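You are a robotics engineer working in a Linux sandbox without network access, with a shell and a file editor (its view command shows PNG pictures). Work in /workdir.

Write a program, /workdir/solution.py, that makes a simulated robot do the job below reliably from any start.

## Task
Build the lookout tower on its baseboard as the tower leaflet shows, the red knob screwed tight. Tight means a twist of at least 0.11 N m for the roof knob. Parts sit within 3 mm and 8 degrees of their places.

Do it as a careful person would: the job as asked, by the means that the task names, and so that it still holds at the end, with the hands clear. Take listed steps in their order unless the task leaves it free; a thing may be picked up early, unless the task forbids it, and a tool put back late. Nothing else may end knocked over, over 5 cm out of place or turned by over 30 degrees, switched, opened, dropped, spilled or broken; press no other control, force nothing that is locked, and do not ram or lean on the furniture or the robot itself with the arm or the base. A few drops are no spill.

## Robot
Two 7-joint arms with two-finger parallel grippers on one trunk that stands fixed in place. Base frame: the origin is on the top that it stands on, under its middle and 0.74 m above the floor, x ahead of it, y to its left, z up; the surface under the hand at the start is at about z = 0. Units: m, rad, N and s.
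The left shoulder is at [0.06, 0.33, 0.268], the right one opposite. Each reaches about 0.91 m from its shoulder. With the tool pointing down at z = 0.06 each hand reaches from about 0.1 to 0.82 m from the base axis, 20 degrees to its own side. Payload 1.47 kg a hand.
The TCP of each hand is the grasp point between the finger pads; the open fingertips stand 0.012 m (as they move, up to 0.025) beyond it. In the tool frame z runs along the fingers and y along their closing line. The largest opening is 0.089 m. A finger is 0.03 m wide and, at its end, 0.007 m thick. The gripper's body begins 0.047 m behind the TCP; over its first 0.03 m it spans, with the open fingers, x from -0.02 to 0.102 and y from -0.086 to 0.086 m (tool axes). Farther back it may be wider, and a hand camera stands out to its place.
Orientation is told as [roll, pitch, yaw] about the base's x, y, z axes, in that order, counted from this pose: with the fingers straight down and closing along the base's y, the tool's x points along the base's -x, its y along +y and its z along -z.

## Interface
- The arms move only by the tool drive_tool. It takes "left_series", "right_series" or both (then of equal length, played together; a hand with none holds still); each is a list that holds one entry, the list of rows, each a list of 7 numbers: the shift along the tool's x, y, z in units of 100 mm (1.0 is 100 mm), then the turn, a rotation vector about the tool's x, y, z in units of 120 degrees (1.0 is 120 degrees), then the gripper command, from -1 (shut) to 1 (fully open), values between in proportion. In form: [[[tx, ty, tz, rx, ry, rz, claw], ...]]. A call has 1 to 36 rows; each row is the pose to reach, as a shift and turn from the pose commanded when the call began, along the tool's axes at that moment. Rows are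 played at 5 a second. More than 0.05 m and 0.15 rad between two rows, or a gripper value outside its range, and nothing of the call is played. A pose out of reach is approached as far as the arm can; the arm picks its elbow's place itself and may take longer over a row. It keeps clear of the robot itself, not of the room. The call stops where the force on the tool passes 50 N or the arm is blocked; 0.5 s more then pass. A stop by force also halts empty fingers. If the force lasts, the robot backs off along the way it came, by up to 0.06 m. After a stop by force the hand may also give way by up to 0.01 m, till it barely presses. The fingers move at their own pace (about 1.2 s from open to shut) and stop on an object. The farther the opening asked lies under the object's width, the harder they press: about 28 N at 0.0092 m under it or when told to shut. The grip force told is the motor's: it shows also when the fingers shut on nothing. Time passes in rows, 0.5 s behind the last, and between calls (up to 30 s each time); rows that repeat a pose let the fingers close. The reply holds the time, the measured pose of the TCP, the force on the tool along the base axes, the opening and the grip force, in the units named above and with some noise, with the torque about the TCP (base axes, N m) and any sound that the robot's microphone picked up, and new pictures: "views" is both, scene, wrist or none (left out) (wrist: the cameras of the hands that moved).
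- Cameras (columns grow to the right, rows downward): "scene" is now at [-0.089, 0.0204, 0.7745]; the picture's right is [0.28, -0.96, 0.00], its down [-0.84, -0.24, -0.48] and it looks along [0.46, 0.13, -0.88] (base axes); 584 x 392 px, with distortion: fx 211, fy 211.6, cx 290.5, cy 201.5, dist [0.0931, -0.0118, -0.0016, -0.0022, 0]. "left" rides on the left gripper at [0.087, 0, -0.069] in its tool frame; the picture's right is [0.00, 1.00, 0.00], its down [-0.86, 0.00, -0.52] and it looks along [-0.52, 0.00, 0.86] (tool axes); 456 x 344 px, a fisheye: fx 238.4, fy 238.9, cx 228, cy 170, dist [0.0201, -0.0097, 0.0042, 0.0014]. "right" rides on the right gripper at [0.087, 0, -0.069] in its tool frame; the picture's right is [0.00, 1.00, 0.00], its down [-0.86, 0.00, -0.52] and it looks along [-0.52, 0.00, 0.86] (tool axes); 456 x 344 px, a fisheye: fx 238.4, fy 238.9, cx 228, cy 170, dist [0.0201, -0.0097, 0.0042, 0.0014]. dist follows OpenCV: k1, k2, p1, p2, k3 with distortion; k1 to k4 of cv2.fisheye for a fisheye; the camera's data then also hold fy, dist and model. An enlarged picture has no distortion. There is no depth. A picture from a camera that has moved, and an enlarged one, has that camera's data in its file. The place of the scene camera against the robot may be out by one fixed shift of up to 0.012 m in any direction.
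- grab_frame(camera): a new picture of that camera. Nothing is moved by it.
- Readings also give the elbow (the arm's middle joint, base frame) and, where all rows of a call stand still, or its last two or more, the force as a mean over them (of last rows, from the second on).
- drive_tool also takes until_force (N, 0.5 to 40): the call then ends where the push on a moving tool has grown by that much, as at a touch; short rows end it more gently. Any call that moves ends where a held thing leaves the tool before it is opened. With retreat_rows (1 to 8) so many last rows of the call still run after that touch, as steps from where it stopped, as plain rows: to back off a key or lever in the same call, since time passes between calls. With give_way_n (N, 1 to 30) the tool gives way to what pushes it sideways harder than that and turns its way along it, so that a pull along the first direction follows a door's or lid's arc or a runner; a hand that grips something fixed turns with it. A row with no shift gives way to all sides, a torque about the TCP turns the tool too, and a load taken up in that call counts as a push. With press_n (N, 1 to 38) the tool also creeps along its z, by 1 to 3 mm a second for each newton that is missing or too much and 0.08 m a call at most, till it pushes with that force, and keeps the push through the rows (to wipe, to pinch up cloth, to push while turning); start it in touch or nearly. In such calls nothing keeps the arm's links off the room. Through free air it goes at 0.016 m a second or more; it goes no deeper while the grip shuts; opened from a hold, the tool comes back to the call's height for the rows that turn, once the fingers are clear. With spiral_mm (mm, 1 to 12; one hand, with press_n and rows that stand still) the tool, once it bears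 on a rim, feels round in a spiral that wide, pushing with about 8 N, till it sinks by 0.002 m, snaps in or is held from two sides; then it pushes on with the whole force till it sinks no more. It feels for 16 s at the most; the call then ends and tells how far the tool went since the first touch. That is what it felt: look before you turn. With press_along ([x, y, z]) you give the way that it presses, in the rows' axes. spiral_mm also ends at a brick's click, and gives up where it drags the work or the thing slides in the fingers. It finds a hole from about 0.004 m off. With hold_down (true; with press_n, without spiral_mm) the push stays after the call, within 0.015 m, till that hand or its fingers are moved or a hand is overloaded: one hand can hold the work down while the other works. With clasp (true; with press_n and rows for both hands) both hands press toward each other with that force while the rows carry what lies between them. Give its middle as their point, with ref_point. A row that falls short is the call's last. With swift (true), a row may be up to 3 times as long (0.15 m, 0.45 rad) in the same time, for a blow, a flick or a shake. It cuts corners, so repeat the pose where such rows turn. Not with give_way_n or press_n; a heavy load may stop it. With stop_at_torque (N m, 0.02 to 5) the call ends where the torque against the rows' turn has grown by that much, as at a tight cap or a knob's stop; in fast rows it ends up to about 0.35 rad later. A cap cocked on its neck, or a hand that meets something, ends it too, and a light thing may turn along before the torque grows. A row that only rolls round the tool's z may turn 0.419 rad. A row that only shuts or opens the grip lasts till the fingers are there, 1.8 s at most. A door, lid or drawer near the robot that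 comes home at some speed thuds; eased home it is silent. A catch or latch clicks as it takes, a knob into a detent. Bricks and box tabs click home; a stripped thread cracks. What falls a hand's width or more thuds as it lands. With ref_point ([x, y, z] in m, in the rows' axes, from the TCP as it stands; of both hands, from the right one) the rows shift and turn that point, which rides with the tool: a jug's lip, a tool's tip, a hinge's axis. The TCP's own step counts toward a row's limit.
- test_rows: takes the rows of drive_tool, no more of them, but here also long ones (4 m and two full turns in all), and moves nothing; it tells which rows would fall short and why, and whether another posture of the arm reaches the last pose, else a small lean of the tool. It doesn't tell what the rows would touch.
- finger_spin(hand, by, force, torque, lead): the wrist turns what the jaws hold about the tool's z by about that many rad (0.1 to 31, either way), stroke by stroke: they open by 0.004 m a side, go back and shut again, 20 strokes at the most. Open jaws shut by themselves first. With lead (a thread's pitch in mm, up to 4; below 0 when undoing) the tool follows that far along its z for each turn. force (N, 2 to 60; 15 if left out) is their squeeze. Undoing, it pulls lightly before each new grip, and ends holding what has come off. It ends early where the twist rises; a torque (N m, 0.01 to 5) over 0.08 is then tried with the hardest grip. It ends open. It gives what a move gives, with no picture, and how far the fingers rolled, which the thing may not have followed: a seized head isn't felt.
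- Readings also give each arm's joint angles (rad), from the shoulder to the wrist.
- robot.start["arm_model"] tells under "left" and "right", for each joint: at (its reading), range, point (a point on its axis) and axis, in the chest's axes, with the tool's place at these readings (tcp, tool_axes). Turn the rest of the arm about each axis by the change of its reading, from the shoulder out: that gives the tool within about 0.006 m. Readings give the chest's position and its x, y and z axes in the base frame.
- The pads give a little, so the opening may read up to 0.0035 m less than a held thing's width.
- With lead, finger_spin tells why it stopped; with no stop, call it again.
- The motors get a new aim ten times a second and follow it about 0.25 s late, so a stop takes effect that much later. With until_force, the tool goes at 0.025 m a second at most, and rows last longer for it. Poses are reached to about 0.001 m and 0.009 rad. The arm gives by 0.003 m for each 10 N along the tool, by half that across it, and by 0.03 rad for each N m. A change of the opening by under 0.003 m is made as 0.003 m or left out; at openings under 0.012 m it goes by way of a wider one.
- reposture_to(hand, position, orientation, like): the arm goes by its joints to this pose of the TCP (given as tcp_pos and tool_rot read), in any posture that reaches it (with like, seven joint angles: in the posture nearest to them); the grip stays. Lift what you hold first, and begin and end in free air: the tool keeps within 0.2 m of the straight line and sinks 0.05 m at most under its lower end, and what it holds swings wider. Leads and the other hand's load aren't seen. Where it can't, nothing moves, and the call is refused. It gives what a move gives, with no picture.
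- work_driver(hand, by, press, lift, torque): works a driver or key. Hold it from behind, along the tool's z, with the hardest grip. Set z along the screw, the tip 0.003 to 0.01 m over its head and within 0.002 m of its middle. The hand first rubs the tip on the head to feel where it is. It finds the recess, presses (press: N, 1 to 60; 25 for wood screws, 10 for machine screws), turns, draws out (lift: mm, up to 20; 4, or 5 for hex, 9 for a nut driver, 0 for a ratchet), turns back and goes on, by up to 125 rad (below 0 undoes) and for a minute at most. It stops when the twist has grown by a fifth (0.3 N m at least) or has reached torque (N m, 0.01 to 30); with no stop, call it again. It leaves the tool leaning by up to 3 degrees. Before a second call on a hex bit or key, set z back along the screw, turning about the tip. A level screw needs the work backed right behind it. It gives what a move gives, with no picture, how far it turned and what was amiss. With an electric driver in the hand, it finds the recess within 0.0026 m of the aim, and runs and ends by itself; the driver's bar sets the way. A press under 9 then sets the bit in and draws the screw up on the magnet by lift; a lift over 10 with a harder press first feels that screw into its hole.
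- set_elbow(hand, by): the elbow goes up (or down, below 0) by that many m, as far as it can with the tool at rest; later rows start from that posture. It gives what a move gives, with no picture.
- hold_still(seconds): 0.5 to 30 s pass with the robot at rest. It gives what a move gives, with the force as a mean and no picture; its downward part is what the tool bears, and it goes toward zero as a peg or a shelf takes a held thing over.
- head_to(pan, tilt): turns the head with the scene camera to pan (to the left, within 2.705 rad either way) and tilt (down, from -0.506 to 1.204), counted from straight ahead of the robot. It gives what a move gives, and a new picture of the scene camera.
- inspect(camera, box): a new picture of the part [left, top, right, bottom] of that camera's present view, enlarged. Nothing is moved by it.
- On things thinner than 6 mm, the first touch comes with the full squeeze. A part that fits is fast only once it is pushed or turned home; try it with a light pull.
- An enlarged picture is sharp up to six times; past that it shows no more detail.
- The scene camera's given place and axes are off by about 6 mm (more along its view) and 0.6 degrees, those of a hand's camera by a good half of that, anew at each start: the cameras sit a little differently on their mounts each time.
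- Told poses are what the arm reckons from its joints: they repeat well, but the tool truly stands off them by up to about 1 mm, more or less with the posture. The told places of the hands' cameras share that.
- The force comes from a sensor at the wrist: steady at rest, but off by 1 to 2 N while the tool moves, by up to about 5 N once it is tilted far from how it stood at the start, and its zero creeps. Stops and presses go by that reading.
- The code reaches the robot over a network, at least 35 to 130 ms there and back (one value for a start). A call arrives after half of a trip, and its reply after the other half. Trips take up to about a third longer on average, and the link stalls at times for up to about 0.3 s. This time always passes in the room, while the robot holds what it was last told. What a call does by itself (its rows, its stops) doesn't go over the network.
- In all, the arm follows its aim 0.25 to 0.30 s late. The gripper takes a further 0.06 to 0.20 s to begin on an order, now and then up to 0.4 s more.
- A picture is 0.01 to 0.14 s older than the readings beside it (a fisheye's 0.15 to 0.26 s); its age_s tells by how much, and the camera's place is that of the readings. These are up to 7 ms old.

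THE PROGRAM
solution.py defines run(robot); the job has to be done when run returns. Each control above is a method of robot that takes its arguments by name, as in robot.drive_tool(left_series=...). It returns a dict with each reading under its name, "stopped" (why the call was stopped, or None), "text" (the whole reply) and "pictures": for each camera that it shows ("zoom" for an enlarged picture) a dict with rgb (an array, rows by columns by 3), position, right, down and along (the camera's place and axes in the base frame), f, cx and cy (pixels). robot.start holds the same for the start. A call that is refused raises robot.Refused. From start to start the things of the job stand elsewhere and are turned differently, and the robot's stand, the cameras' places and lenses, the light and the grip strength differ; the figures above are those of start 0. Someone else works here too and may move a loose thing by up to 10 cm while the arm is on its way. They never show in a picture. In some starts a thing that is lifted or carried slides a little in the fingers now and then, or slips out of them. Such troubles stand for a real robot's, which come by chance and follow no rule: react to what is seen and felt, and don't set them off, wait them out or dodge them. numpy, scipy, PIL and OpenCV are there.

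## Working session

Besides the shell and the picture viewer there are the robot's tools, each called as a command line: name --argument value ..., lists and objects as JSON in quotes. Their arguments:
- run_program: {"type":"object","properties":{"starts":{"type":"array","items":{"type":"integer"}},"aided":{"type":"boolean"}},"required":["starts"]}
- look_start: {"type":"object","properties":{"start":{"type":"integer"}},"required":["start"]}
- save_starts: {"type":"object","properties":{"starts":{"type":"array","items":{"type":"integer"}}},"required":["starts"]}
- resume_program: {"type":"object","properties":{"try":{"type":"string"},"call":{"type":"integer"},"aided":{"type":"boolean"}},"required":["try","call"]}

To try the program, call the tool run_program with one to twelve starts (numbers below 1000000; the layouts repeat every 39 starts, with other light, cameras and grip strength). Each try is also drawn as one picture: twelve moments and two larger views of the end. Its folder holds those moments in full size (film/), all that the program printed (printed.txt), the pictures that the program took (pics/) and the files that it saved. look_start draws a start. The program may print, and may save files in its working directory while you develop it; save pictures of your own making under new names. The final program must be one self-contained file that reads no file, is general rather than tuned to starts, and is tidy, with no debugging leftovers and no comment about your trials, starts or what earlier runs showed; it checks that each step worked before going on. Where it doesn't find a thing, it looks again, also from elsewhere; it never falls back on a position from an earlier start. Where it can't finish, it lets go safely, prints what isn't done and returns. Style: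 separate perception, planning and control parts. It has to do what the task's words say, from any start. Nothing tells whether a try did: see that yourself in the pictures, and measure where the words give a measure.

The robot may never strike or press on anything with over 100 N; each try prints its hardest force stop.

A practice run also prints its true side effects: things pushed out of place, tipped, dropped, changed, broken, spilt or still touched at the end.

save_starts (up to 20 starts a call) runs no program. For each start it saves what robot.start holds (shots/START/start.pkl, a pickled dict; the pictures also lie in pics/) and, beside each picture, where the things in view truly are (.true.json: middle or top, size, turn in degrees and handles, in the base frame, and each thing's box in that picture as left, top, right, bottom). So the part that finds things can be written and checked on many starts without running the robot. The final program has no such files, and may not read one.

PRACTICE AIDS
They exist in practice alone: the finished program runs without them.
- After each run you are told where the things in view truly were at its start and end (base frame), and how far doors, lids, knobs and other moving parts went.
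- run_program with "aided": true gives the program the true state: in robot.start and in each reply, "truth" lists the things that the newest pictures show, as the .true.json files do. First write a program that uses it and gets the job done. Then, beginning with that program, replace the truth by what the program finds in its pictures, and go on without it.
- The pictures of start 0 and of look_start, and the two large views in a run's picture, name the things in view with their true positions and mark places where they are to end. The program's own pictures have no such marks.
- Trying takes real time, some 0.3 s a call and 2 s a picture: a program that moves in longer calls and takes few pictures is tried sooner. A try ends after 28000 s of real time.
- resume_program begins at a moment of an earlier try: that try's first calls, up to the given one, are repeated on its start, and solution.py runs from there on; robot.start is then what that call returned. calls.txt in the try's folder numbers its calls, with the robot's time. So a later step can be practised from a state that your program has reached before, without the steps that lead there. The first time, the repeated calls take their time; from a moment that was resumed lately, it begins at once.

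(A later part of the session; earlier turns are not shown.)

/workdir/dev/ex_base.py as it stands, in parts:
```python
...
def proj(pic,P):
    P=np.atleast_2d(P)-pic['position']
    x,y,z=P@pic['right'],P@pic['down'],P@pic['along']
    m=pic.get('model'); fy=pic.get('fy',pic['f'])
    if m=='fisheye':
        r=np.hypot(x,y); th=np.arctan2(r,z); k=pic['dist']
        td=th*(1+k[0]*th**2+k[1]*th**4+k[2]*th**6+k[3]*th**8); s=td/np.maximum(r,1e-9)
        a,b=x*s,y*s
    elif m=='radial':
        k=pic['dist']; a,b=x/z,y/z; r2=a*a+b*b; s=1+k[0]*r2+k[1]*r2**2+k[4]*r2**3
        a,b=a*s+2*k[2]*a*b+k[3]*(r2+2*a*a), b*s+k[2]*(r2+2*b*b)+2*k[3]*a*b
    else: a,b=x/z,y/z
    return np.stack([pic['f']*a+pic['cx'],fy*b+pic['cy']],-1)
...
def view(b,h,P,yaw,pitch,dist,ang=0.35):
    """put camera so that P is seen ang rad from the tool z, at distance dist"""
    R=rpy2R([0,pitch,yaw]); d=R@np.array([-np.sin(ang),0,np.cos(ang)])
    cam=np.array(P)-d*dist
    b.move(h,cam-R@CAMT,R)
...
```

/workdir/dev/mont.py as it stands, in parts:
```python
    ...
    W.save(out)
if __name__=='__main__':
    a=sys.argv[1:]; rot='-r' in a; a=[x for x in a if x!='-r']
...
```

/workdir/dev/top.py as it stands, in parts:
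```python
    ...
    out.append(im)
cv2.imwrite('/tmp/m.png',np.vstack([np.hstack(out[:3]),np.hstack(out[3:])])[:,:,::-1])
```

```bash
cd /workdir/runs; cat $(ls -d 0* | tail -1)/printed.txt | cut -c1-130 | head -40;  tail -3 $(ls -d 0* | tail -1)/calls.txt
```

```text
{'name': 'tower baseboard', 'centre': [0.317, 0.087, 0.018], 'size': [0.15, 0.17, 0.035], 'yaw': -86.0, 'tilt': 0, 'foot_top_z': [
go left [0.35 0.45 0.33] err [-0.2  0.7 -0.3] 0.002 [-0.244, -0.567, -0.112, 2.264, -0.059, 1.442, 2.512]
go right [ 0.356 -0.044  0.247] err [ 0.3  0.1 -0.5] 0.006 [0.227, -0.284, 0.414, 2.278, 0.34, 1.084, 1.761]
go right [0.313 0.093 0.257] err [ 0.4 -0.4 -0.9] 0.005 [0.492, 0.284, 0.784, 1.682, -0.469, 1.506, 2.353]
go right [0.386 0.074 0.262] err [0.7 0.1 0.2] 0.006 [0.148, 0.18, 0.824, 1.794, -0.187, 1.206, 1.208]
go right [0.307 0.07  0.254] err [ 0.1  0.1 -0.5] 0.004 [0.326, -0.346, 0.658, 2.384, 0.363, 0.656, -0.269]
go right [0.275 0.143 0.262] err [-0.3  0.4 -0.6] 0.003 [0.429, 0.175, 0.752, 1.791, -0.079, 1.201, -1.018]
go right [0.325 0.086 0.257] err [0.5 0.4 0.2] 0.004 [0.185, 0.283, 0.78, 1.698, 0.112, 1.412, -2.086]
go right [0.183 0.063 0.247] err [ 0.4 -0.3 -0.4] 0.005 [0.314, -0.471, 0.923, 2.29, 0.23, 1.051, -2.225]
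go right [ 0.279 -0.23   0.29 ] err [ 0.2  0.1 -0.3] 0.002 [-0.81, -1.162, 0.569, 2.503, 0.691, 1.826, 0.991]
go right [ 0.258 -0.088  0.3  ] err [ 0.   0.6 -0.1] 0.004 [-0.534, -1.243, 0.958, 2.185, 0.581, 1.749, 1.288]
go right [ 0.327 -0.118  0.305] err [-0.3  0.3 -0.6] 0.002 [-0.461, -0.833, 0.806, 2.255, 0.539, 1.499, 0.471]
go right [ 0.248 -0.11   0.297] err [-0.5  0.7 -0.3] 0.002 [0.154, -1.185, 0.454, 2.698, 0.625, 1.244, -0.553]
go right [ 0.228 -0.033  0.305] err [ 0.1  0.8 -0.6] 0.002 [0.354, -0.581, 0.517, 2.276, 0.33, 1.382, -1.325]
go right [ 0.268 -0.097  0.3  ] err [ 0.1  0.2 -0.9] 0.004 [0.445, -0.412, 0.152, 2.225, 0.321, 1.56, -2.327]
go right [ 0.125 -0.098  0.29 ] err [-0.2 -0.4 -0.6] 0.002 [0.698, -1.066, 0.503, 2.573, 0.272, 1.457, -2.196]
go right [ 0.38  -0.315  0.26 ] err [-0.5  0.  -0.4] 0.004 [-1.208, -0.948, 0.791, 2.435, 0.805, 1.576, 1.196]
go right [ 0.428 -0.179  0.27 ] err [ 0.4  0.6 -0.9] 0.001 [-1.216, -1.107, 1.196, 2.0, 0.644, 1.628, 1.4]
skip room_R2
go right [ 0.417 -0.203  0.267] err [ 0.1  0.2 -0.1] 0.003 [-0.419, -0.646, 0.517, 2.506, 0.721, 1.07, -1.241]
go right [ 0.428 -0.117  0.275] err [-0.2  0.9 -0. ] 0.003 [-0.445, -0.309, 0.845, 2.112, 0.295, 1.23, -1.288]
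go right [ 0.433 -0.192  0.27 ] err [ 0.  -0.2 -0.7] 0.006 [-0.401, -0.131, 0.555, 2.035, 0.347, 1.45, -2.316]
go right [ 0.307 -0.125  0.26 ] err [ 0.  -0.5 -0.2] 0.006 [-0.127, -0.855, 0.74, 2.494, 0.394, 1.241, -2.327]
go right [ 0.409 -0.211  0.256] err [-0.5  0.4 -0.4] 0.001 [-1.276, -1.124, 0.979, 2.292, 1.03, 1.752, 1.119]
go right [ 0.425 -0.068  0.266] err [-0.6  1.2 -1.1] 0.006 [-1.241, -1.321, 1.178, 1.798, 0.867, 1.799, 1.3]
skip roof_R2
go right [ 0.419 -0.095  0.263] err [-0.4  0.6 -0.1] 0.002 [-0.7, -0.702, 0.942, 2.344, 0.981, 1.208, -1.391]
go right [ 0.41  -0.008  0.271] err [ 0.3  0.5 -0. ] 0.002 [-0.949, -0.539, 1.403, 1.915, 0.595, 1.356, -1.513]
go right [ 0.433 -0.08   0.266] err [ 0.   0.2 -0.4] 0.005 [-1.447, -0.216, 1.78, 1.852, 0.475, 1.501, -2.389]
go right [ 0.294 -0.044  0.256] err [-0.2  0.   0.4] 0.004 [-1.463, 0.508, 2.56, 2.37, -0.504, 1.213, -1.576]
skip knob_R0
go right [ 0.224 -0.279  0.26 ] err [-0.4  0.2 -0.7] 0.004 [-2.082, 0.956, 2.864, 2.625, -0.384, 1.77, 2.66]
go right [ 0.264 -0.344  0.265] err [-0.2  0.8 -0.4] 0.004 [-1.97, 1.426, 2.557, 2.623, -0.654, 1.871, 1.806]
skip knob_R3
go right [ 0.231 -0.218  0.265] err [-0.2  1.4 -0.4] 0.002 [-1.07, 1.66, 2.534, 2.592, -0.735, 2.051, 0.251]
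go right [ 0.228 -0.293  0.26 ] err [ 0.3  0.8 -0.2] 0.004 [-2.053, 1.4, 2.426, 2.628, -0.367, 1.752, -1.433]
skip knob_R6
go right [ 0.33 -0.4   0.33] err [ 0.   0.  -0.4] 0.004 [-2.175, 1.052, 2.466, 2.285, -0.583, 1.763, -1.176]
go left [0.172 0.075 0.258] err [ 0.6  0.1 -0.7] 0.002 [1.621, -0.764, -0.241, 2.588, -0.379, 1.314, -1.511]
go left [0.324 0.09  0.26 ] err [ 0.6  0.2 -0.1] 0.006 [1.656, -0.468, -0.944, 2.21, -0.058, 1.358, -1.946]
220 259.9 s hold_still
221 260.1 s grab_frame
222 260.2 s inspect
```

```bash
cd /workdir/dev && cat > p00_head.py <<'E'
"""Builds the toy lookout tower: legs, brace frame, platform, room, roof, knob, ladder.

The file has five parts: geometry helpers, models of the parts, perception, planning, control,
and at the end the job itself, step by step.
"""
import itertools

import cv2
import numpy as np
from scipy import ndimage
from scipy.spatial.transform import Rotation


# ======================================================================================
# Geometry
# ======================================================================================

MM = 0.001
EX, EY, EZ = np.eye(3)
TOOL_DOWN = np.diag([-1.0, 1.0, -1.0])


def unit(v):
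    v = np.asarray(v, float)
    return v / np.maximum(np.linalg.norm(v, axis=-1, keepdims=True), 1e-12)


def wrap(angle, period=2 * np.pi):
    return (angle + period / 2) % period - period / 2


def turn(vector):
    """Rotation matrix of a rotation vector."""
    return cv2.Rodrigues(np.asarray(vector, float).reshape(3, 1))[0]


def turn_vector(matrix):
    return Rotation.from_matrix(matrix[:3, :3]).as_rotvec()


def turn_onto(a, b):
    """The smallest rotation that takes direction a to direction b."""
    a, b = unit(a), unit(b)
    axis = np.cross(a, b)
    if np.linalg.norm(axis) < 1e-9:
        return np.eye(3) if a @ b > 0 else turn(np.pi * unit(np.cross(a, [0.6, 0.48, 0.64])))
    return turn(unit(axis) * np.arctan2(np.linalg.norm(axis), a @ b))


def pose(position=(0, 0, 0), axes=None):
    matrix = np.eye(4)
    matrix[:3, 3] = position
    if axes is not None:
        matrix[:3, :3] = axes
    return matrix


def yawed(position, yaw):
    return pose(position, turn(EZ * yaw))


def inverse(matrix):
    return pose(-matrix[:3, :3].T @ matrix[:3, 3], matrix[:3, :3].T)


def apply(matrix, points):
    return np.asarray(points, float) @ matrix[:3, :3].T + matrix[:3, 3]


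def shifted(matrix, shift):
    return pose(matrix[:3, 3] + shift, matrix[:3, :3])


def yaw_of(matrix):
    """Turn about the vertical, whatever the tilt."""
    level = turn_onto(matrix[:3, 2], EZ) @ matrix[:3, :3]
    return np.arctan2(level[1, 0], level[0, 0])


def angle_between(a, b):
    return float(np.arccos(np.clip(unit(a) @ unit(b), -1, 1)))


def tilt_of(matrix):
    return angle_between(matrix[:3, 2], EZ)


def heading(angle):
    return np.array([np.cos(angle), np.sin(angle), 0.0])


def blend(a, b, share):
    """The pose that share of the way from a to b."""
    rotation = a[:3, :3] @ turn(turn_vector(a[:3, :3].T @ b[:3, :3]) * share)
    return pose(a[:3, 3] + (b[:3, 3] - a[:3, 3]) * share, rotation)


def apart(a, b):
    """Distance and angle between two poses."""
    return (float(np.linalg.norm(a[:3, 3] - b[:3, 3])),
            float(np.linalg.norm(turn_vector(a[:3, :3].T @ b[:3, :3]))))

E
cat > p10_shape.py <<'E'

# ======================================================================================
# Models of the parts
# ======================================================================================

class Shape:
    """A rigid thing as convex solids and the edges that a camera sees on it.

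    The builders take millimetres; everything stored is in metres.
    """

    def __init__(self, spacing=3.0):
        self.spacing = spacing
        self.solids = []
        self.points = np.zeros((0, 3))
        self.tangents = np.zeros((0, 3))
        self.round_points = np.zeros((0, 3))
        self.round_axes = np.zeros((0, 3))
        self.round_sizes = np.zeros((0, 2))
        self.corners = np.zeros((0, 3))

    def _shares(self, length):
        count = max(1, int(round(length / self.spacing)))
        return (np.arange(count) + 0.5) / count

    def _add_edge(self, points, tangents):
        self.points = np.vstack([self.points, points * MM])
        self.tangents = np.vstack([self.tangents, np.broadcast_to(tangents, points.shape)])

    def _add_solid(self, low, high):
        """The convex solid between two matching polygons."""
        after = np.roll(low, -1, axis=0)
        normals = unit(np.cross(after - low, high - low))
        cap = unit(np.cross(low[1] - low[0], low[2] - low[1]))
        normals = np.vstack([normals, -cap, cap])
        offsets = np.einsum('ij,ij->i', normals, np.vstack([low, low[0], high[0]])) * MM
        self.solids.append((normals, offsets))
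        self.corners = np.vstack([self.corners, low * MM, high * MM])

    def line(self, a, b):
        a, b = np.asarray(a, float), np.asarray(b, float)
        self._add_edge(a + np.outer(self._shares(np.linalg.norm(b - a)), b - a), unit(b - a))
        return self

    def outline(self, corners):
        for a, b in zip(corners, np.roll(corners, -1, axis=0)):
            self.line(a, b)
        return self

    def circle(self, centre, radius, axis=EZ):
        count = max(12, int(2 * np.pi * radius / self.spacing * 1.5))
        angles = np.arange(count) * 2 * np.pi / count
        frame = turn_onto(EZ, axis)
        out = np.stack([np.cos(angles), np.sin(angles), 0 * angles], 1) @ frame.T
        self._add_edge(np.asarray(centre) + radius * out, np.cross(axis, out))
        return self

    @staticmethod
    def rectangle(half, z, centre=(0, 0)):
        signs = np.array([[-1, -1], [1, -1], [1, 1], [-1, 1]])
        return np.column_stack([signs * np.asarray(half) + centre, np.full(4, float(z))])

    def block(self, half, z0, z1, centre=(0, 0), top_half=None, edges='low high side'):
        low = self.rectangle(half, z0, centre)
        high = self.rectangle(half if top_half is None else top_half, z1, centre)
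        self._add_solid(low, high)
        if 'low' in edges:
            self.outline(low)
        if 'high' in edges:
            self.outline(high)
        if 'side' in edges:
            for a, b in zip(low, high):
                self.line(a, b)
        return self

    def rod(self, a, b, radius, end_radius=None, edges='low high side'):
        a, b = np.asarray(a, float), np.asarray(b, float)
        end_radius = radius if end_radius is None else end_radius
        axis, length = unit(b - a), np.linalg.norm(b - a)
        angles = np.arange(12) * np.pi / 6
        out = np.stack([np.cos(angles), np.sin(angles), 0 * angles], 1) @ turn_onto(EZ, axis).T
        self._add_solid(a + radius * out, b + end_radius * out)
        if 'low' in edges:
            self.circle(a, radius, axis)
        if 'high' in edges:
            self.circle(b, end_radius, axis)
        if 'side' in edges:
            shares = self._shares(length)
            sizes = np.column_stack([(radius + (end_radius - radius) * shares) * MM,
                                     np.full(len(shares), (end_radius - radius) / length)])
            self.round_points = np.vstack([self.round_points, (a + np.outer(shares, b - a)) * MM])
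            self.round_axes = np.vstack([self.round_axes, np.tile(axis, (len(shares), 1))])
            self.round_sizes = np.vstack([self.round_sizes, sizes])
        return self

    def _contours(self, eye):
        """Where the round pieces end as seen from eye."""
        axes, (radii, slopes) = self.round_axes, self.round_sizes.T
        to_eye = eye - self.round_points
        along = np.einsum('ij,ij->i', to_eye, axes)
        across = to_eye - along[:, None] * axes
        cosine = (radii + slopes * along) / np.maximum(np.linalg.norm(across, axis=1), 1e-9)
        real = np.abs(cosine) < 0.98
        front = unit(across) * cosine[:, None]
        side = np.cross(axes, unit(across)) * np.sqrt(np.maximum(1 - cosine ** 2, 0))[:, None]
        outs = (front + side, front - side)
        points = [(self.round_points + radii[:, None] * out)[real] for out in outs]
        tangents = [unit(axes + slopes[:, None] * out)[real] for out in outs]
        return np.vstack(points), np.vstack(tangents)

    def hides(self, eye, points, margin=-0.15 * MM):
        """Which of the points lie behind or inside the solids as seen from eye."""
        hidden = np.zeros(len(points), bool)
        rays = points - eye
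        for normals, offsets in self.solids:
            room = offsets + margin - normals @ eye
            rate = rays @ normals.T
            rate[np.abs(rate) < 1e-12] = 1e-12
            reach = room / rate
            enter = np.where(rate < 0, reach, 0).max(1)
            leave = np.where(rate > 0, reach, 1).min(1)
            hidden |= np.maximum(enter, 0) < np.minimum(leave, 1)
        return hidden

    def edges_from(self, eye):
        """Points and tangents of the edges that can be seen from eye."""
        points, tangents = self._contours(eye)
        points, tangents = np.vstack([self.points, points]), np.vstack([self.tangents, tangents])
        seen = ~self.hides(eye, points)
        seen &= np.linalg.norm(np.cross(unit(points - eye), tangents), axis=1) > 0.12
        return points[seen], tangents[seen]

    def distance(self, points):
        """A lower bound of each point's distance from the solids."""
        return np.min([(points @ normals.T - offsets).max(1) for normals, offsets in self.solids], 0)

E
cat > p20_view.py <<'E'

# ======================================================================================
# Perception
# ======================================================================================

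class View:
    """One picture with its camera. The mount's correction may be refined after it was taken."""

    def __init__(self, picture, mount=None, tool=None):
        self.rgb = picture['rgb']
        self.told = pose(picture['position'], np.column_stack(
            [picture['right'], picture['down'], picture['along']]))
        self.told[:3, :3] = Rotation.from_matrix(self.told[:3, :3]).as_matrix()
        self.focal = np.array([picture['f'], picture.get('fy', picture['f'])])
        self.centre = np.array([picture['cx'], picture['cy']]) - PIXEL_OFFSET
        self.model, self.dist = picture.get('model'), picture.get('dist')
        self.mount = np.eye(4) if mount is None else mount
        self.tool = tool
        self.covers = []
        self._smooth = None

    @property
    def camera(self):
        return self.told @ self.mount

    @property
    def eye(self):
        return self.camera[:3, 3]

    @property
    def smooth(self):
        if self._smooth is None:
            self._smooth = cv2.GaussianBlur(self.rgb.astype(np.float32), (0, 0), 0.7)
        return self._smooth

    def project(self, points, camera=None):
        local = apply(inverse(self.camera if camera is None else camera), points)
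        flat, depth = local[..., :2], local[..., 2:]
        if self.model == 'fisheye':
            radius = np.maximum(np.linalg.norm(flat, axis=-1, keepdims=True), 1e-12)
            angle = np.arctan2(radius, depth)
            flat = flat / radius * angle * np.polyval([*self.dist[::-1], 1], angle ** 2)
        else:
            flat = flat / np.maximum(depth, 1e-4)
        if self.model == 'radial':
            k1, k2, p1, p2, k3 = self.dist
            square = np.minimum((flat ** 2).sum(-1, keepdims=True), 4.0)
            x, y = flat[..., :1], flat[..., 1:]
            skew = np.concatenate([2 * p1 * x * y + p2 * (square + 2 * x * x),
                                   p1 * (square + 2 * y * y) + 2 * p2 * x * y], -1)
            flat = flat * np.polyval([k3, k2, k1, 1], square) + np.clip(skew, -0.05, 0.05)
        return flat * self.focal + self.centre

    def rays(self, pixels):
        """Directions of sight through these pixels, in the base frame."""
        flat = ((np.asarray(pixels, float) - self.centre) / self.focal).reshape(-1, 1, 2)
        if self.model == 'fisheye':
            flat = cv2.fisheye.undistortPoints(flat, np.eye(3), np.asarray(self.dist, float))
        elif self.model == 'radial':
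            flat = cv2.undistortPoints(flat, np.eye(3), np.asarray(self.dist, float))
        flat = flat.reshape(-1, 2)
        return unit(np.column_stack([flat, np.ones(len(flat))])) @ self.camera[:3, :3].T

    def on_level(self, pixels, height):
        rays = self.rays(pixels)
        return self.eye + rays * ((height - self.eye[2]) / np.minimum(rays[:, 2], -1e-3))[:, None]

    def inside(self, pixels, border=3):
        height, width = self.rgb.shape[:2]
        return ((pixels[..., 0] >= border) & (pixels[..., 0] <= width - 1 - border)
                & (pixels[..., 1] >= border) & (pixels[..., 1] <= height - 1 - border))

    def open_to(self, points):
        """Which points no known thing (such as the hand's own fingers) hides."""
        free = np.ones(len(points), bool)
        for shape, place, margin in self.covers:
            back = inverse(place)
            free &= ~shape.hides(apply(back, self.eye), apply(back, points), margin)
        return free

    def sample(self, pixels, image=None):
        image = self.smooth if image is None else image
        flat = pixels.reshape(-1, 2).astype(np.float32)
        padded = np.zeros((-(-len(flat) // 1024) * 1024 or 1024, 2), np.float32)
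        padded[:len(flat)] = flat
        values = cv2.remap(image, padded.reshape(-1, 1024, 2), None, cv2.INTER_LINEAR,
                           borderMode=cv2.BORDER_REPLICATE)
        return values.reshape(len(padded), -1)[:len(flat)].reshape(pixels.shape[:-1] + image.shape[2:])

    def scale_at(self, point):
        """Pixels a metre at that point."""
        return self.focal[0] / np.linalg.norm(point - self.eye)


PIXEL_OFFSET = 0.0


class EdgeSearch:
    """The steps of colour that one view shows across a shape's expected edges."""

    PEAKS = 4

    def __init__(self, view, shape, place, reach):
        self.view = view
        points, tangents = shape.edges_from(apply(inverse(place), view.eye))
        world = apply(place, points)
        pixels = view.project(world)
        usable = view.inside(pixels) & view.open_to(world)
        self.points, world, self.pixels = points[usable], world[usable], pixels[usable]
        along = unit(view.project(world + 1e-4 * tangents[usable] @ place[:3, :3].T) - self.pixels)
        self.normals = along[:, ::-1] * [1, -1]
        self.scale = view.scale_at(apply(place, shape.corners.mean(0)))
        span = int(np.clip(reach * self.scale, 2, 45)) + 2
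        offsets = np.arange(-span, span + 1.0)
        across = self.pixels[:, None] + offsets[:, None] * self.normals[:, None]
        profile = sum(view.sample(across + k * along[:, None]) for k in (-1.5, 0, 1.5)) / 3
        step = np.linalg.norm(profile[:, 2:] - profile[:, :-2], axis=2)
        before, middle, after = step[:, :-2], step[:, 1:-1], step[:, 2:]
        contrast = middle / (np.linalg.norm(profile[:, 2:-2], axis=2) + 60)
        contrast[(middle < before) | (middle <= after)] = 0
        exact = offsets[2:-2] + 0.5 * (before - after) / np.minimum(before - 2 * middle + after, -1e-6)
        best = np.argsort(-contrast, axis=1)[:, :self.PEAKS]
        self.offsets = np.take_along_axis(exact, best, 1)
        self.strengths = np.clip((np.take_along_axis(contrast, best, 1) - 0.02) / 0.12, 0, 1)

    def travel(self, place, camera=None):
        """How far each edge point has moved across its edge, in pixels, with the shape at place."""
        moved = self.view.project(apply(place, self.points), camera) - self.pixels
        return np.einsum('ij,ij->i', moved, self.normals)

    def match(self, travel, blur):
        """For each point the step that it belongs to, and how much to trust that."""
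        width = max(blur * self.scale, 0.7)
        trust = self.strengths * np.exp(-0.5 * ((self.offsets - travel[:, None]) / width) ** 2)
        best = trust.argmax(1)[:, None]
        return np.take_along_axis(self.offsets, best, 1)[:, 0], np.take_along_axis(trust, best, 1)[:, 0]

E
cat > measure.py <<'E'
import pickle,glob,sys
for f in ['p00_head','p10_shape','p20_view']: exec(open(f+'.py').read())
from scipy.optimize import least_squares
Q=[(-1,-1),(1,-1),(1,1),(-1,1)]
def m_base(d):
    s=Shape().block((d['hx'],d['hy']),0,d['t'],edges='high')
    for a,b in Q: s.rod((a*d['s'],b*d['s']+d['oy'],d['t']),(a*d['s'],b*d['s']+d['oy'],d['pz']),d['pr'],edges='high side')
    for a in (-1,1): s.rod((a*d['ls'],d['ly'],d['t']),(a*d['ls'],d['ly'],d['lz']),d['lr'],edges='high side')
    return s
def m_leg(d):
    return Shape().rod((0,0,0),(0,0,d['z1']),d['r1']).rod((0,0,d['z1']),(0,0,d['z2']),d['r2'],edges='high side').rod((0,0,d['z2']),(0,0,d['z3']),d['r3'],edges='high side')
def m_frame(d):
    s=Shape().block((d['h'],d['h']),0,d['t']).outline(Shape.rectangle((d['i'],d['i']),d['t']))
    for a,b in Q: s.circle((a*d['s'],b*d['s'],d['t']),d['r'])
    return s
def m_plat(d):
    s=Shape().block((d['h'],d['h']),0,d['t']).block((d['p'],d['p']),d['t'],d['pz'])
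    for a,b in Q: s.circle((a*d['s'],b*d['s'],d['t']),d['r'])
    s.rod((0,0,d['pz']),(0,0,d['sz']),d['sr'],edges='high')
    return s
def m_room(d):
    s=Shape().block((d['h'],d['h']),0,d['t']).outline(Shape.rectangle((d['i'],d['i']),d['t']))
    return s
def m_roof(d):
    s=Shape().block((d['h'],d['h']),0,d['e'],edges='high').block((d['h'],d['h']),d['e'],d['z'],top_half=(d['c'],d['c']),edges='side').block((d['c'],d['c']),d['z'],d['t']).outline(Shape.rectangle((d['i'],d['i']),d['t']))
    return s
def m_lad(d):
    s=Shape().block((d['hx'],d['hy']),0,d['f'])
    for a in (-1,1): s.block((d['rx'],d['ry']),d['f'],d['t'],centre=(a*d['s'],0),edges='high side')
    for k in range(6): s.rod((-d['s']+d['rx'],0,d['z0']+k*d['dz']),(d['s']-d['rx'],0,d['z0']+k*d['dz']),d['rr'],edges='side')
    return s
def m_knob(d):
    return Shape(2).rod((0,0,0),(0,0,d['z1']),d['r1'],edges='low side').rod((0,0,d['z1']),(0,0,d['z2']),d['r1'],d['r2'],edges='side').rod((0,0,d['z2']),(0,0,d['z3']),d['r2'],edges='side').rod((0,0,d['z3']),(0,0,d['z4']),d['r2'],d['r3'],edges='side').circle((0,0,0),d['rh'])
def load(pat):
    V=[]
    for f in sorted(glob.glob(pat)):
        p=pickle.load(open(f,'rb')); v=View(p); v.hand=p.get('hand'); v.name=f; V.append(v)
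    return V
def draw(V,S,T,out):
    ims=[]
    for v in V:
        im=np.ascontiguousarray(cv2.resize(v.rgb,None,fx=1,fy=1)); P,_=S.edges_from(apply(inverse(T),v.eye))
        for u in v.project(apply(T,P)): cv2.circle(im,tuple(int(x*16) for x in u),12,(0,255,255),-1,cv2.LINE_AA,4)
        ims.append(im)
    return ims
def sheet(ims,cols,out='/tmp/m.png'):
    h=max(i.shape[0] for i in ims); w=max(i.shape[1] for i in ims)
    W=np.zeros((h*-(-len(ims)//cols),w*cols,3),np.uint8)
    for k,i in enumerate(ims): W[h*(k//cols):h*(k//cols)+i.shape[0],w*(k%cols):w*(k%cols)+i.shape[1]]=i
    cv2.imwrite(out,W[:,:,::-1])
def dp(x): return pose(x[:3]*MM,turn(x[3:6]*0.005))
def fitdims(V,mk,d,T,fixed=(),cal=False,pv=0.0,blurs=(4,3,2,1.2,0.8,0.5,0.3,0.3),dof=(0,1,2,3,4,5)):
    d=dict(d); keys=[k for k in d if k not in fixed]
    for blur in blurs:
        S=mk(d); E=[EdgeSearch(v,S,T,blur*2.5*MM) for v in V]
        # sensitivity of the edge points to each dimension, by nearest neighbour
        J=[]
        for e in E:
            eye=apply(inverse(T),e.view.eye); Jk=[]
            for k in keys:
                d2=dict(d); d2[k]+=0.002; S2=mk(d2); P2=np.vstack([S2.points,S2._contours(eye)[0]])
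                from scipy.spatial import cKDTree
                dd,ii=cKDTree(P2).query(e.points); dv=(P2[ii]-e.points)/0.002; dv[dd>2e-5]=0; Jk.append(dv)
            J.append(np.array(Jk).reshape(len(keys),len(e.points),3))
        nk=len(keys); x=np.zeros(nk+12+6*len(V)*(pv>0)); P0=[e.points for e in E]; mask=np.zeros(6); mask[list(dof)]=1
        def cams(x): return [v.told@v.mount@(dp(x[nk+6:nk+12]) if cal else np.eye(4))@(dp(x[nk+12+6*i:nk+18+6*i]) if pv else np.eye(4)) for i,v in enumerate(V)]
        def trav(x):
            o=[]
            for e,j,p0,c in zip(E,J,P0,cams(x)):
                e.points=p0+np.einsum('k,kij->ij',x[:nk],j); o.append(e.travel(T@dp(x[nk:nk+6]*mask),c))
            return o
        for it in range(4):
            M=[e.match(t,blur*MM) for e,t in zip(E,trav(x))]
            def res(x): return np.concatenate([(t-m)*np.sqrt(w) for t,(m,w) in zip(trav(x),M)]+[x[:nk+12]*0.05*blur]+([x[nk+12:]*np.tile([1,1,1,3,3,3],len(V))/pv] if pv else []))
            r=res(x); Jm=np.stack([(res(x+1e-4*np.eye(len(x))[i])-r)/1e-4 for i in range(len(x))],1)
            x=x-np.linalg.lstsq(Jm,r,rcond=None)[0]
        for k,dx in zip(keys,x): d[k]+=dx
        T=T@dp(x[nk:nk+6]*mask)
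        if cal:
            m=V[0].mount@dp(x[nk+6:nk+12])
            for v in V: v.mount=m
    print({k:round(float(v),2) for k,v in d.items()},'pos',np.round(T[:3,3]*1000,1),'yaw',round(np.degrees(yaw_of(T)),2),'tilt',round(np.degrees(tilt_of(T)),2))
    print('  rms px',[round(float(np.sqrt(((t-m)**2*w).sum()/w.sum())),2) for t,(m,w) in zip(trav(x),M)],'support',[round(float(w.mean()),2) for m,w in M])
    if pv: print('  per view',np.round(x[nk+12:].reshape(-1,6)[:,:3],2).tolist())
    if cal: print('  mount',np.round(V[0].mount[:3,3]*1000,2),np.round(np.degrees(turn_vector(V[0].mount)),3))
    return d,T
D='../runs/006_start38/'
if __name__=='__main__':
    ims=[]
    for h in 'RL':
        V=load(D+f'baseboard_{h}?.pkl')
        d=dict(hx=75,hy=85,t=20,s=36,oy=12,pz=35,pr=4.5,ls=13,ly=-55,lz=31,lr=4)
        T=yawed([0.317,0.087,0],np.radians(-86))
        if h=='R': ims+=draw(V[:3],m_base(d),T,0)
        d,T=fitdims(V,m_base,d,T,cal=True,dof=(0,1,3,4,5))
        if h=='R': ims+=draw(V[:3],m_base(d),T,0)
        pickle.dump(V[0].mount,open(f'mount38{h}.pkl','wb'))
    sheet(ims,3)
E
time python3 measure.py
```

```text
{'hx': 76.41, 'hy': 86.67, 't': 18.57, 's': 36.97, 'oy': 15.44, 'pz': 34.28, 'pr': 3.97, 'ls': 13.31, 'ly': -54.22, 'lz': 30.07, 'lr': 3.8} pos [316.6  86.5   0. ] yaw -85.75 tilt 0.21
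  rms px [0.46, 0.36, 0.34, 0.36, 0.37, 0.27, 0.35] support [0.72, 0.78, 0.78, 0.77, 0.77, 0.83, 0.79]
  mount [  4.71   6.25 -14.45] [0.482 0.138 0.237]
{'hx': 76.01, 'hy': 86.14, 't': 18.94, 's': 36.74, 'oy': 15.39, 'pz': 34.4, 'pr': 3.89, 'ls': 13.22, 'ly': -53.95, 'lz': 30.25, 'lr': 3.7} pos [315.8  87.3   0. ] yaw -85.79 tilt 0.15
  rms px [0.44, 0.34, 0.45, 0.33, 0.32, 0.31, 0.35] support [0.72, 0.81, 0.73, 0.79, 0.8, 0.8, 0.77]
  mount [  0.66   3.77 -10.72] [ 0.636 -0.249 -0.132]
real	0m3.193s
user	0m5.262s
sys	0m0.152s
```

View /tmp/m.png

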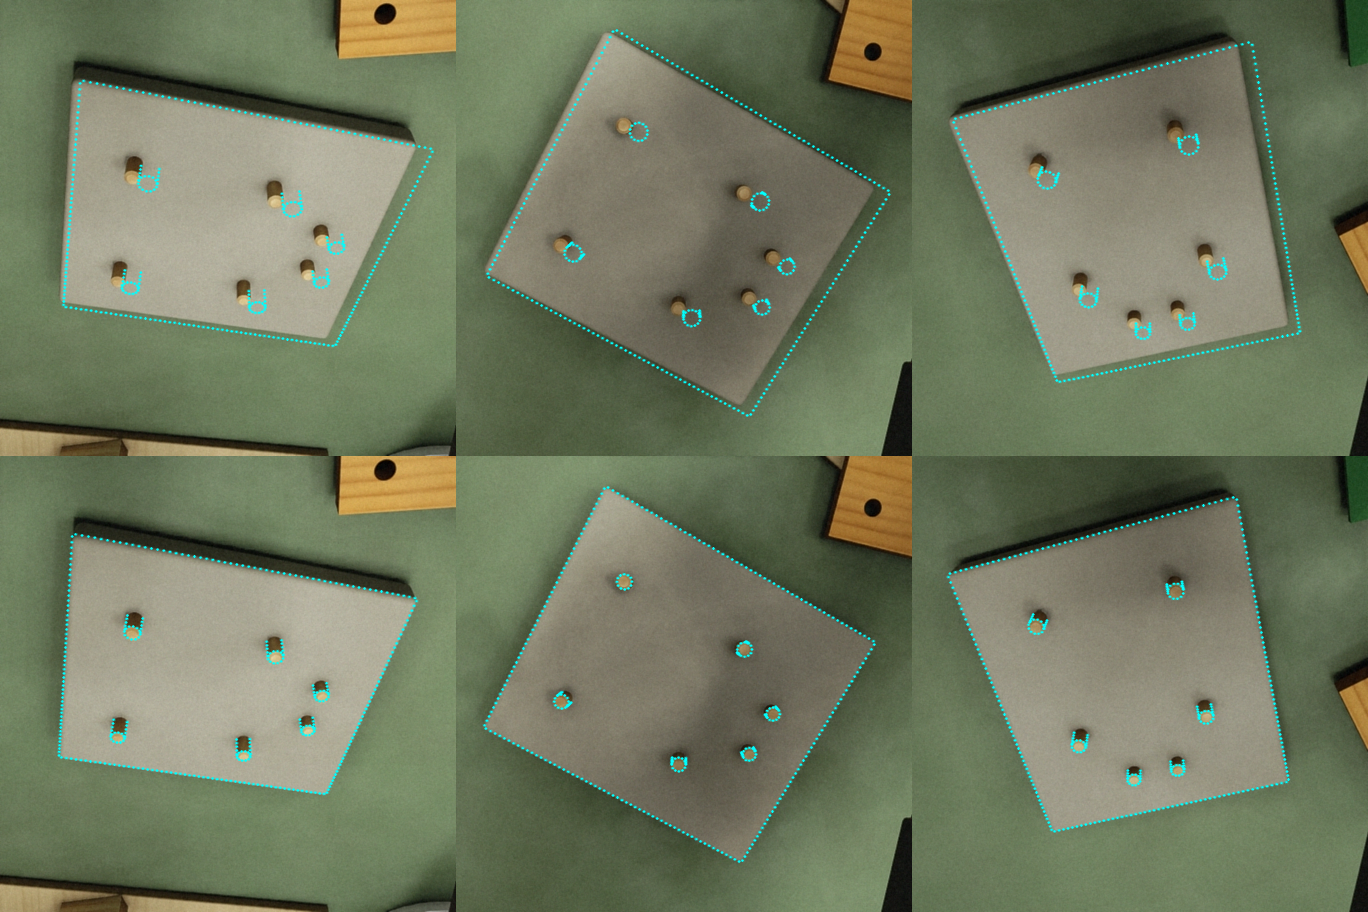

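```bash
cd /workdir/dev && cat > measure2.py <<'E'
from measure import *
M={}
for h in 'RL':
    V=load(D+f'baseboard_{h}?.pkl')
    d=dict(hx=75,hy=85,t=20,s=36,oy=15,pz=35,pr=4,ls=13,ly=-53,lz=31,lr=4)
    T=yawed([0.317,0.087,0],np.radians(-86))
    d,T=fitdims(V,m_base,d,T,cal=True,dof=(0,1,3,4,5),fixed=('hx','hy'),blurs=(6,4,3,2,1.2,0.8,0.5,0.3,0.3))
    d,T=fitdims(V,m_base,d,T,cal=True,dof=(0,1,3,4,5),fixed=('hx','hy'),blurs=(0.5,0.3,0.3),pv=0.5)
    M[h]=V[0].mount
pickle.dump(M,open('mount38.pkl','wb'))
ims=[]
def go(pat,h,mk,d,T,**k):
    V=load(D+pat+f'_{h}?.pkl')
    for v in V: v.mount=M[h]
    print(pat)
    d,T=fitdims(V,mk,d,T,blurs=(2,1.2,0.8,0.5),**k)
    d,T=fitdims(V,mk,d,T,blurs=(0.5,0.3,0.2),pv=0.5,**k)
    ims.extend(draw([V[0],V[2]],mk(d),T,0))
r=np.radians
go('platform','R',m_plat,dict(h=55,t=10,p=6,pz=88,s=36,r=4.5,sz=104,sr=3.5),yawed([0.261,-0.095,0.009],r(20)))
go('room','R',m_room,dict(h=28,t=44,i=7),yawed([0.428,-0.187,0.009],r(122)))
go('roof','R',m_roof,dict(h=42,e=3,z=24,c=13,t=36,i=7),yawed([0.426,-0.076,0.009],r(93)))
go('leg','L',m_leg,dict(z1=50,r1=10,z2=107,r2=7.5,z3=115,r3=4),yawed([0.195,0.467,0.009],0),dof=(0,1,2,3,4))
go('frame','L',m_frame,dict(h=49,t=10,i=25,s=36,r=8.5),yawed([0.332,0.502,0.017],r(-83)))
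go('ladder','L',m_lad,dict(hx=25,hy=9,f=17,rx=3,ry=4,t=135,s=17,z0=32,dz=18,rr=2.3),yawed([0.349,0.339,0.009],r(28)))
sheet(ims,4)
E
time python3 measure2.py
```

```text
{'hx': 75.0, 'hy': 85.0, 't': 18.48, 's': 36.51, 'oy': 19.79, 'pz': 24.39, 'pr': 0.01, 'ls': 15.83, 'ly': -50.49, 'lz': 29.78, 'lr': -0.0} pos [316.6  86.5   0. ] yaw -85.74 tilt 0.24
  rms px [0.48, 0.34, 0.35, 0.36, 0.42, 0.24, 0.37] support [0.66, 0.74, 0.71, 0.72, 0.73, 0.75, 0.69]
  mount [ 4.91  6.6  -7.64] [0.603 0.09  0.242]
{'hx': 75.0, 'hy': 85.0, 't': 18.02, 's': 36.34, 'oy': 19.6, 'pz': 23.49, 'pr': 0.01, 'ls': 15.81, 'ly': -50.57, 'lz': 29.11, 'lr': -0.0} pos [316.6  86.6   0. ] yaw -86.11 tilt 0.14
  rms px [0.3, 0.31, 0.34, 0.3, 0.31, 0.22, 0.3] support [0.78, 0.77, 0.72, 0.76, 0.78, 0.76, 0.71]
  per view [[-0.15, -0.28, 0.17], [0.1, 0.08, -0.08], [0.04, 0.18, -0.07], [-0.08, -0.01, -0.31], [-0.05, -0.04, 0.39], [0.03, 0.07, -0.17], [0.1, 0.01, 0.07]]
  mount [ 5.47  5.83 -7.14] [ 0.507 -0.021  0.587]
{'hx': 75.0, 'hy': 85.0, 't': 18.82, 's': 36.27, 'oy': 15.18, 'pz': 34.14, 'pr': 3.85, 'ls': 13.06, 'ly': -53.28, 'lz': 22.1, 'lr': 4.1} pos [315.9  87.3   0. ] yaw -85.86 tilt 0.14
  rms px [0.42, 0.34, 0.43, 0.34, 0.31, 0.3, 0.35] support [0.74, 0.8, 0.73, 0.76, 0.81, 0.8, 0.79]
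  mount [ 0.9   3.8  -5.85] [ 0.689 -0.292 -0.077]
{'hx': 75.0, 'hy': 85.0, 't': 18.31, 's': 36.24, 'oy': 15.22, 'pz': 33.64, 'pr': 3.86, 'ls': 13.07, 'ly': -53.23, 'lz': 21.52, 'lr': 4.04} pos [315.9  87.3   0. ] yaw -86.06 tilt 0.15
  rms px [0.29, 0.29, 0.28, 0.3, 0.29, 0.27, 0.28] support [0.84, 0.82, 0.83, 0.79, 0.82, 0.81, 0.84]
  per view [[-0.18, -0.06, 0.09], [-0.07, -0.0, -0.01], [0.22, 0.06, -0.03], [-0.07, 0.13, -0.29], [-0.03, -0.07, 0.06], [-0.01, -0.03, 0.06], [0.14, -0.05, 0.12]]
  mount [ 1.65  3.08 -5.32] [ 0.61  -0.418  0.093]
platform
{'h': 55.42, 't': 11.73, 'p': 5.82, 'pz': 92.07, 's': 36.32, 'r': 4.58, 'sz': 105.95, 'sr': 3.13} pos [261.  -95.6   8. ] yaw 19.87 tilt 0.01
  rms px [0.42, 0.46, 0.63, 0.47, 0.51, 0.5, 0.45] support [0.86, 0.86, 0.77, 0.84, 0.79, 0.8, 0.79]
{'h': 55.35, 't': 11.93, 'p': 5.8, 'pz': 92.05, 's': 36.26, 'r': 4.57, 'sz': 105.92, 'sr': 3.09} pos [261.  -95.5   8.4] yaw 19.89 tilt 0.01
  rms px [0.24, 0.27, 0.28, 0.26, 0.3, 0.25, 0.29] support [0.86, 0.83, 0.79, 0.82, 0.73, 0.79, 0.72]
  per view [[0.29, 0.06, -0.57], [-0.31, -0.02, -0.08], [-0.1, 0.08, 0.23], [0.03, -0.21, 0.23], [-0.14, -0.03, 0.14], [-0.05, -0.08, 0.07], [0.12, 0.17, -0.0]]
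room
{'h': 28.0, 't': 44.99, 'i': 6.54} pos [ 427.9 -187.8    7.7] yaw 121.81 tilt 0.08
  rms px [0.78, 0.89, 0.56, 0.75, 0.8, 0.55] support [0.83, 0.9, 0.96, 0.68, 0.89, 0.72]
{'h': 27.92, 't': 44.33, 'i': 6.53} pos [ 428.  -187.5    9.2] yaw 121.77 tilt 0.25
  rms px [1.36, 0.6, 0.5, 0.84, 0.47, 1.39] support [0.51, 0.77, 0.86, 0.61, 0.83, 0.61]
  per view [[0.1, 0.46, -1.06], [-0.29, 0.09, 0.47], [-0.17, -0.01, 0.65], [0.12, 0.14, -0.59], [-0.06, -0.27, 0.78], [-0.01, 0.24, -0.09]]
roof
{'h': 42.33, 'e': 3.93, 'z': 22.35, 'c': 14.09, 't': 36.44, 'i': 6.37} pos [426.1 -76.    8.7] yaw 92.41 tilt 0.15
  rms px [0.66, 0.82, 0.52, 0.4, 0.5, 0.34] support [0.71, 0.7, 0.72, 0.74, 0.71, 0.86]
{'h': 42.26, 'e': 4.12, 'z': 22.48, 'c': 14.09, 't': 36.57, 'i': 6.36} pos [426.  -75.9   9.2] yaw 92.42 tilt 0.17
  rms px [0.26, 0.38, 0.25, 0.26, 0.22, 0.24] support [0.63, 0.67, 0.67, 0.69, 0.66, 0.81]
  per view [[0.04, 0.36, -0.45], [0.07, -0.33, 0.19], [0.02, -0.22, 0.35], [0.1, -0.03, -0.09], [-0.08, -0.16, 0.13], [0.1, 0.11, -0.09]]
leg
{'z1': 49.58, 'r1': 10.08, 'z2': 108.75, 'r2': 6.92, 'z3': 116.95, 'r3': 4.04} pos [195.  466.7   7.4] yaw 0.0 tilt 0.14
  rms px [0.75, 0.67, 0.6] support [0.76, 0.77, 0.6]
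{'z1': 49.73, 'r1': 10.05, 'z2': 107.45, 'r2': 7.02, 'z3': 117.16, 'r3': 3.99} pos [194.9 466.7   7.4] yaw 0.0 tilt 0.19
  rms px [0.29, 0.23, 0.27] support [0.74, 0.74, 0.54]
  per view [[0.08, -0.16, 0.16], [-0.25, 0.2, -0.28], [-0.1, -0.06, 0.16]]
frame
{'h': 49.23, 't': 9.86, 'i': 25.14, 's': 36.2, 'r': 7.64} pos [331.7 501.3  17.3] yaw -83.68 tilt 0.16
  rms px [0.71, 0.35, 0.69, 1.07, 0.59] support [0.82, 0.89, 0.84, 0.72, 0.86]
{'h': 49.15, 't': 9.77, 'i': 25.1, 's': 36.15, 'r': 7.64} pos [331.7 501.3  18.1] yaw -83.68 tilt 0.17
  rms px [0.29, 0.22, 0.29, 0.26, 0.26] support [0.82, 0.88, 0.87, 0.87, 0.83]
  per view [[-0.04, -0.14, 0.09], [-0.13, 0.16, -0.2], [-0.18, -0.12, 0.12], [-0.41, 0.16, 0.48], [0.17, 0.26, -0.43]]
ladder
{'hx': 25.03, 'hy': 9.0, 'f': 15.97, 'rx': 2.92, 'ry': 4.59, 't': 137.05, 's': 17.11, 'z0': 33.26, 'dz': 18.89, 'rr': 2.47} pos [348.5 338.8   7.6] yaw 28.04 tilt 0.1
  rms px [0.72, 0.88, 0.49, 0.96, 0.65, 0.99, 0.64] support [0.69, 0.58, 0.83, 0.64, 0.76, 0.6, 0.82]
{'hx': 24.95, 'hy': 9.05, 'f': 15.87, 'rx': 2.86, 'ry': 4.69, 't': 136.89, 's': 17.08, 'z0': 33.05, 'dz': 18.96, 'rr': 2.48} pos [348.6 338.9   7.9] yaw 27.91 tilt 0.12
  rms px [0.39, 0.56, 0.38, 0.47, 0.4, 0.45, 0.38] support [0.64, 0.46, 0.73, 0.51, 0.7, 0.56, 0.7]
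  per view [[-0.2, 0.19, -0.38], [-0.28, -0.43, -0.1], [-0.14, -0.09, 0.49], [-0.13, -0.1, 0.18], [-0.03, -0.02, -0.14], [-0.35, -0.52, -0.05], [0.16, 0.23, -0.02]]
real	0m8.084s
user	0m15.126s
sys	0m0.096s
```

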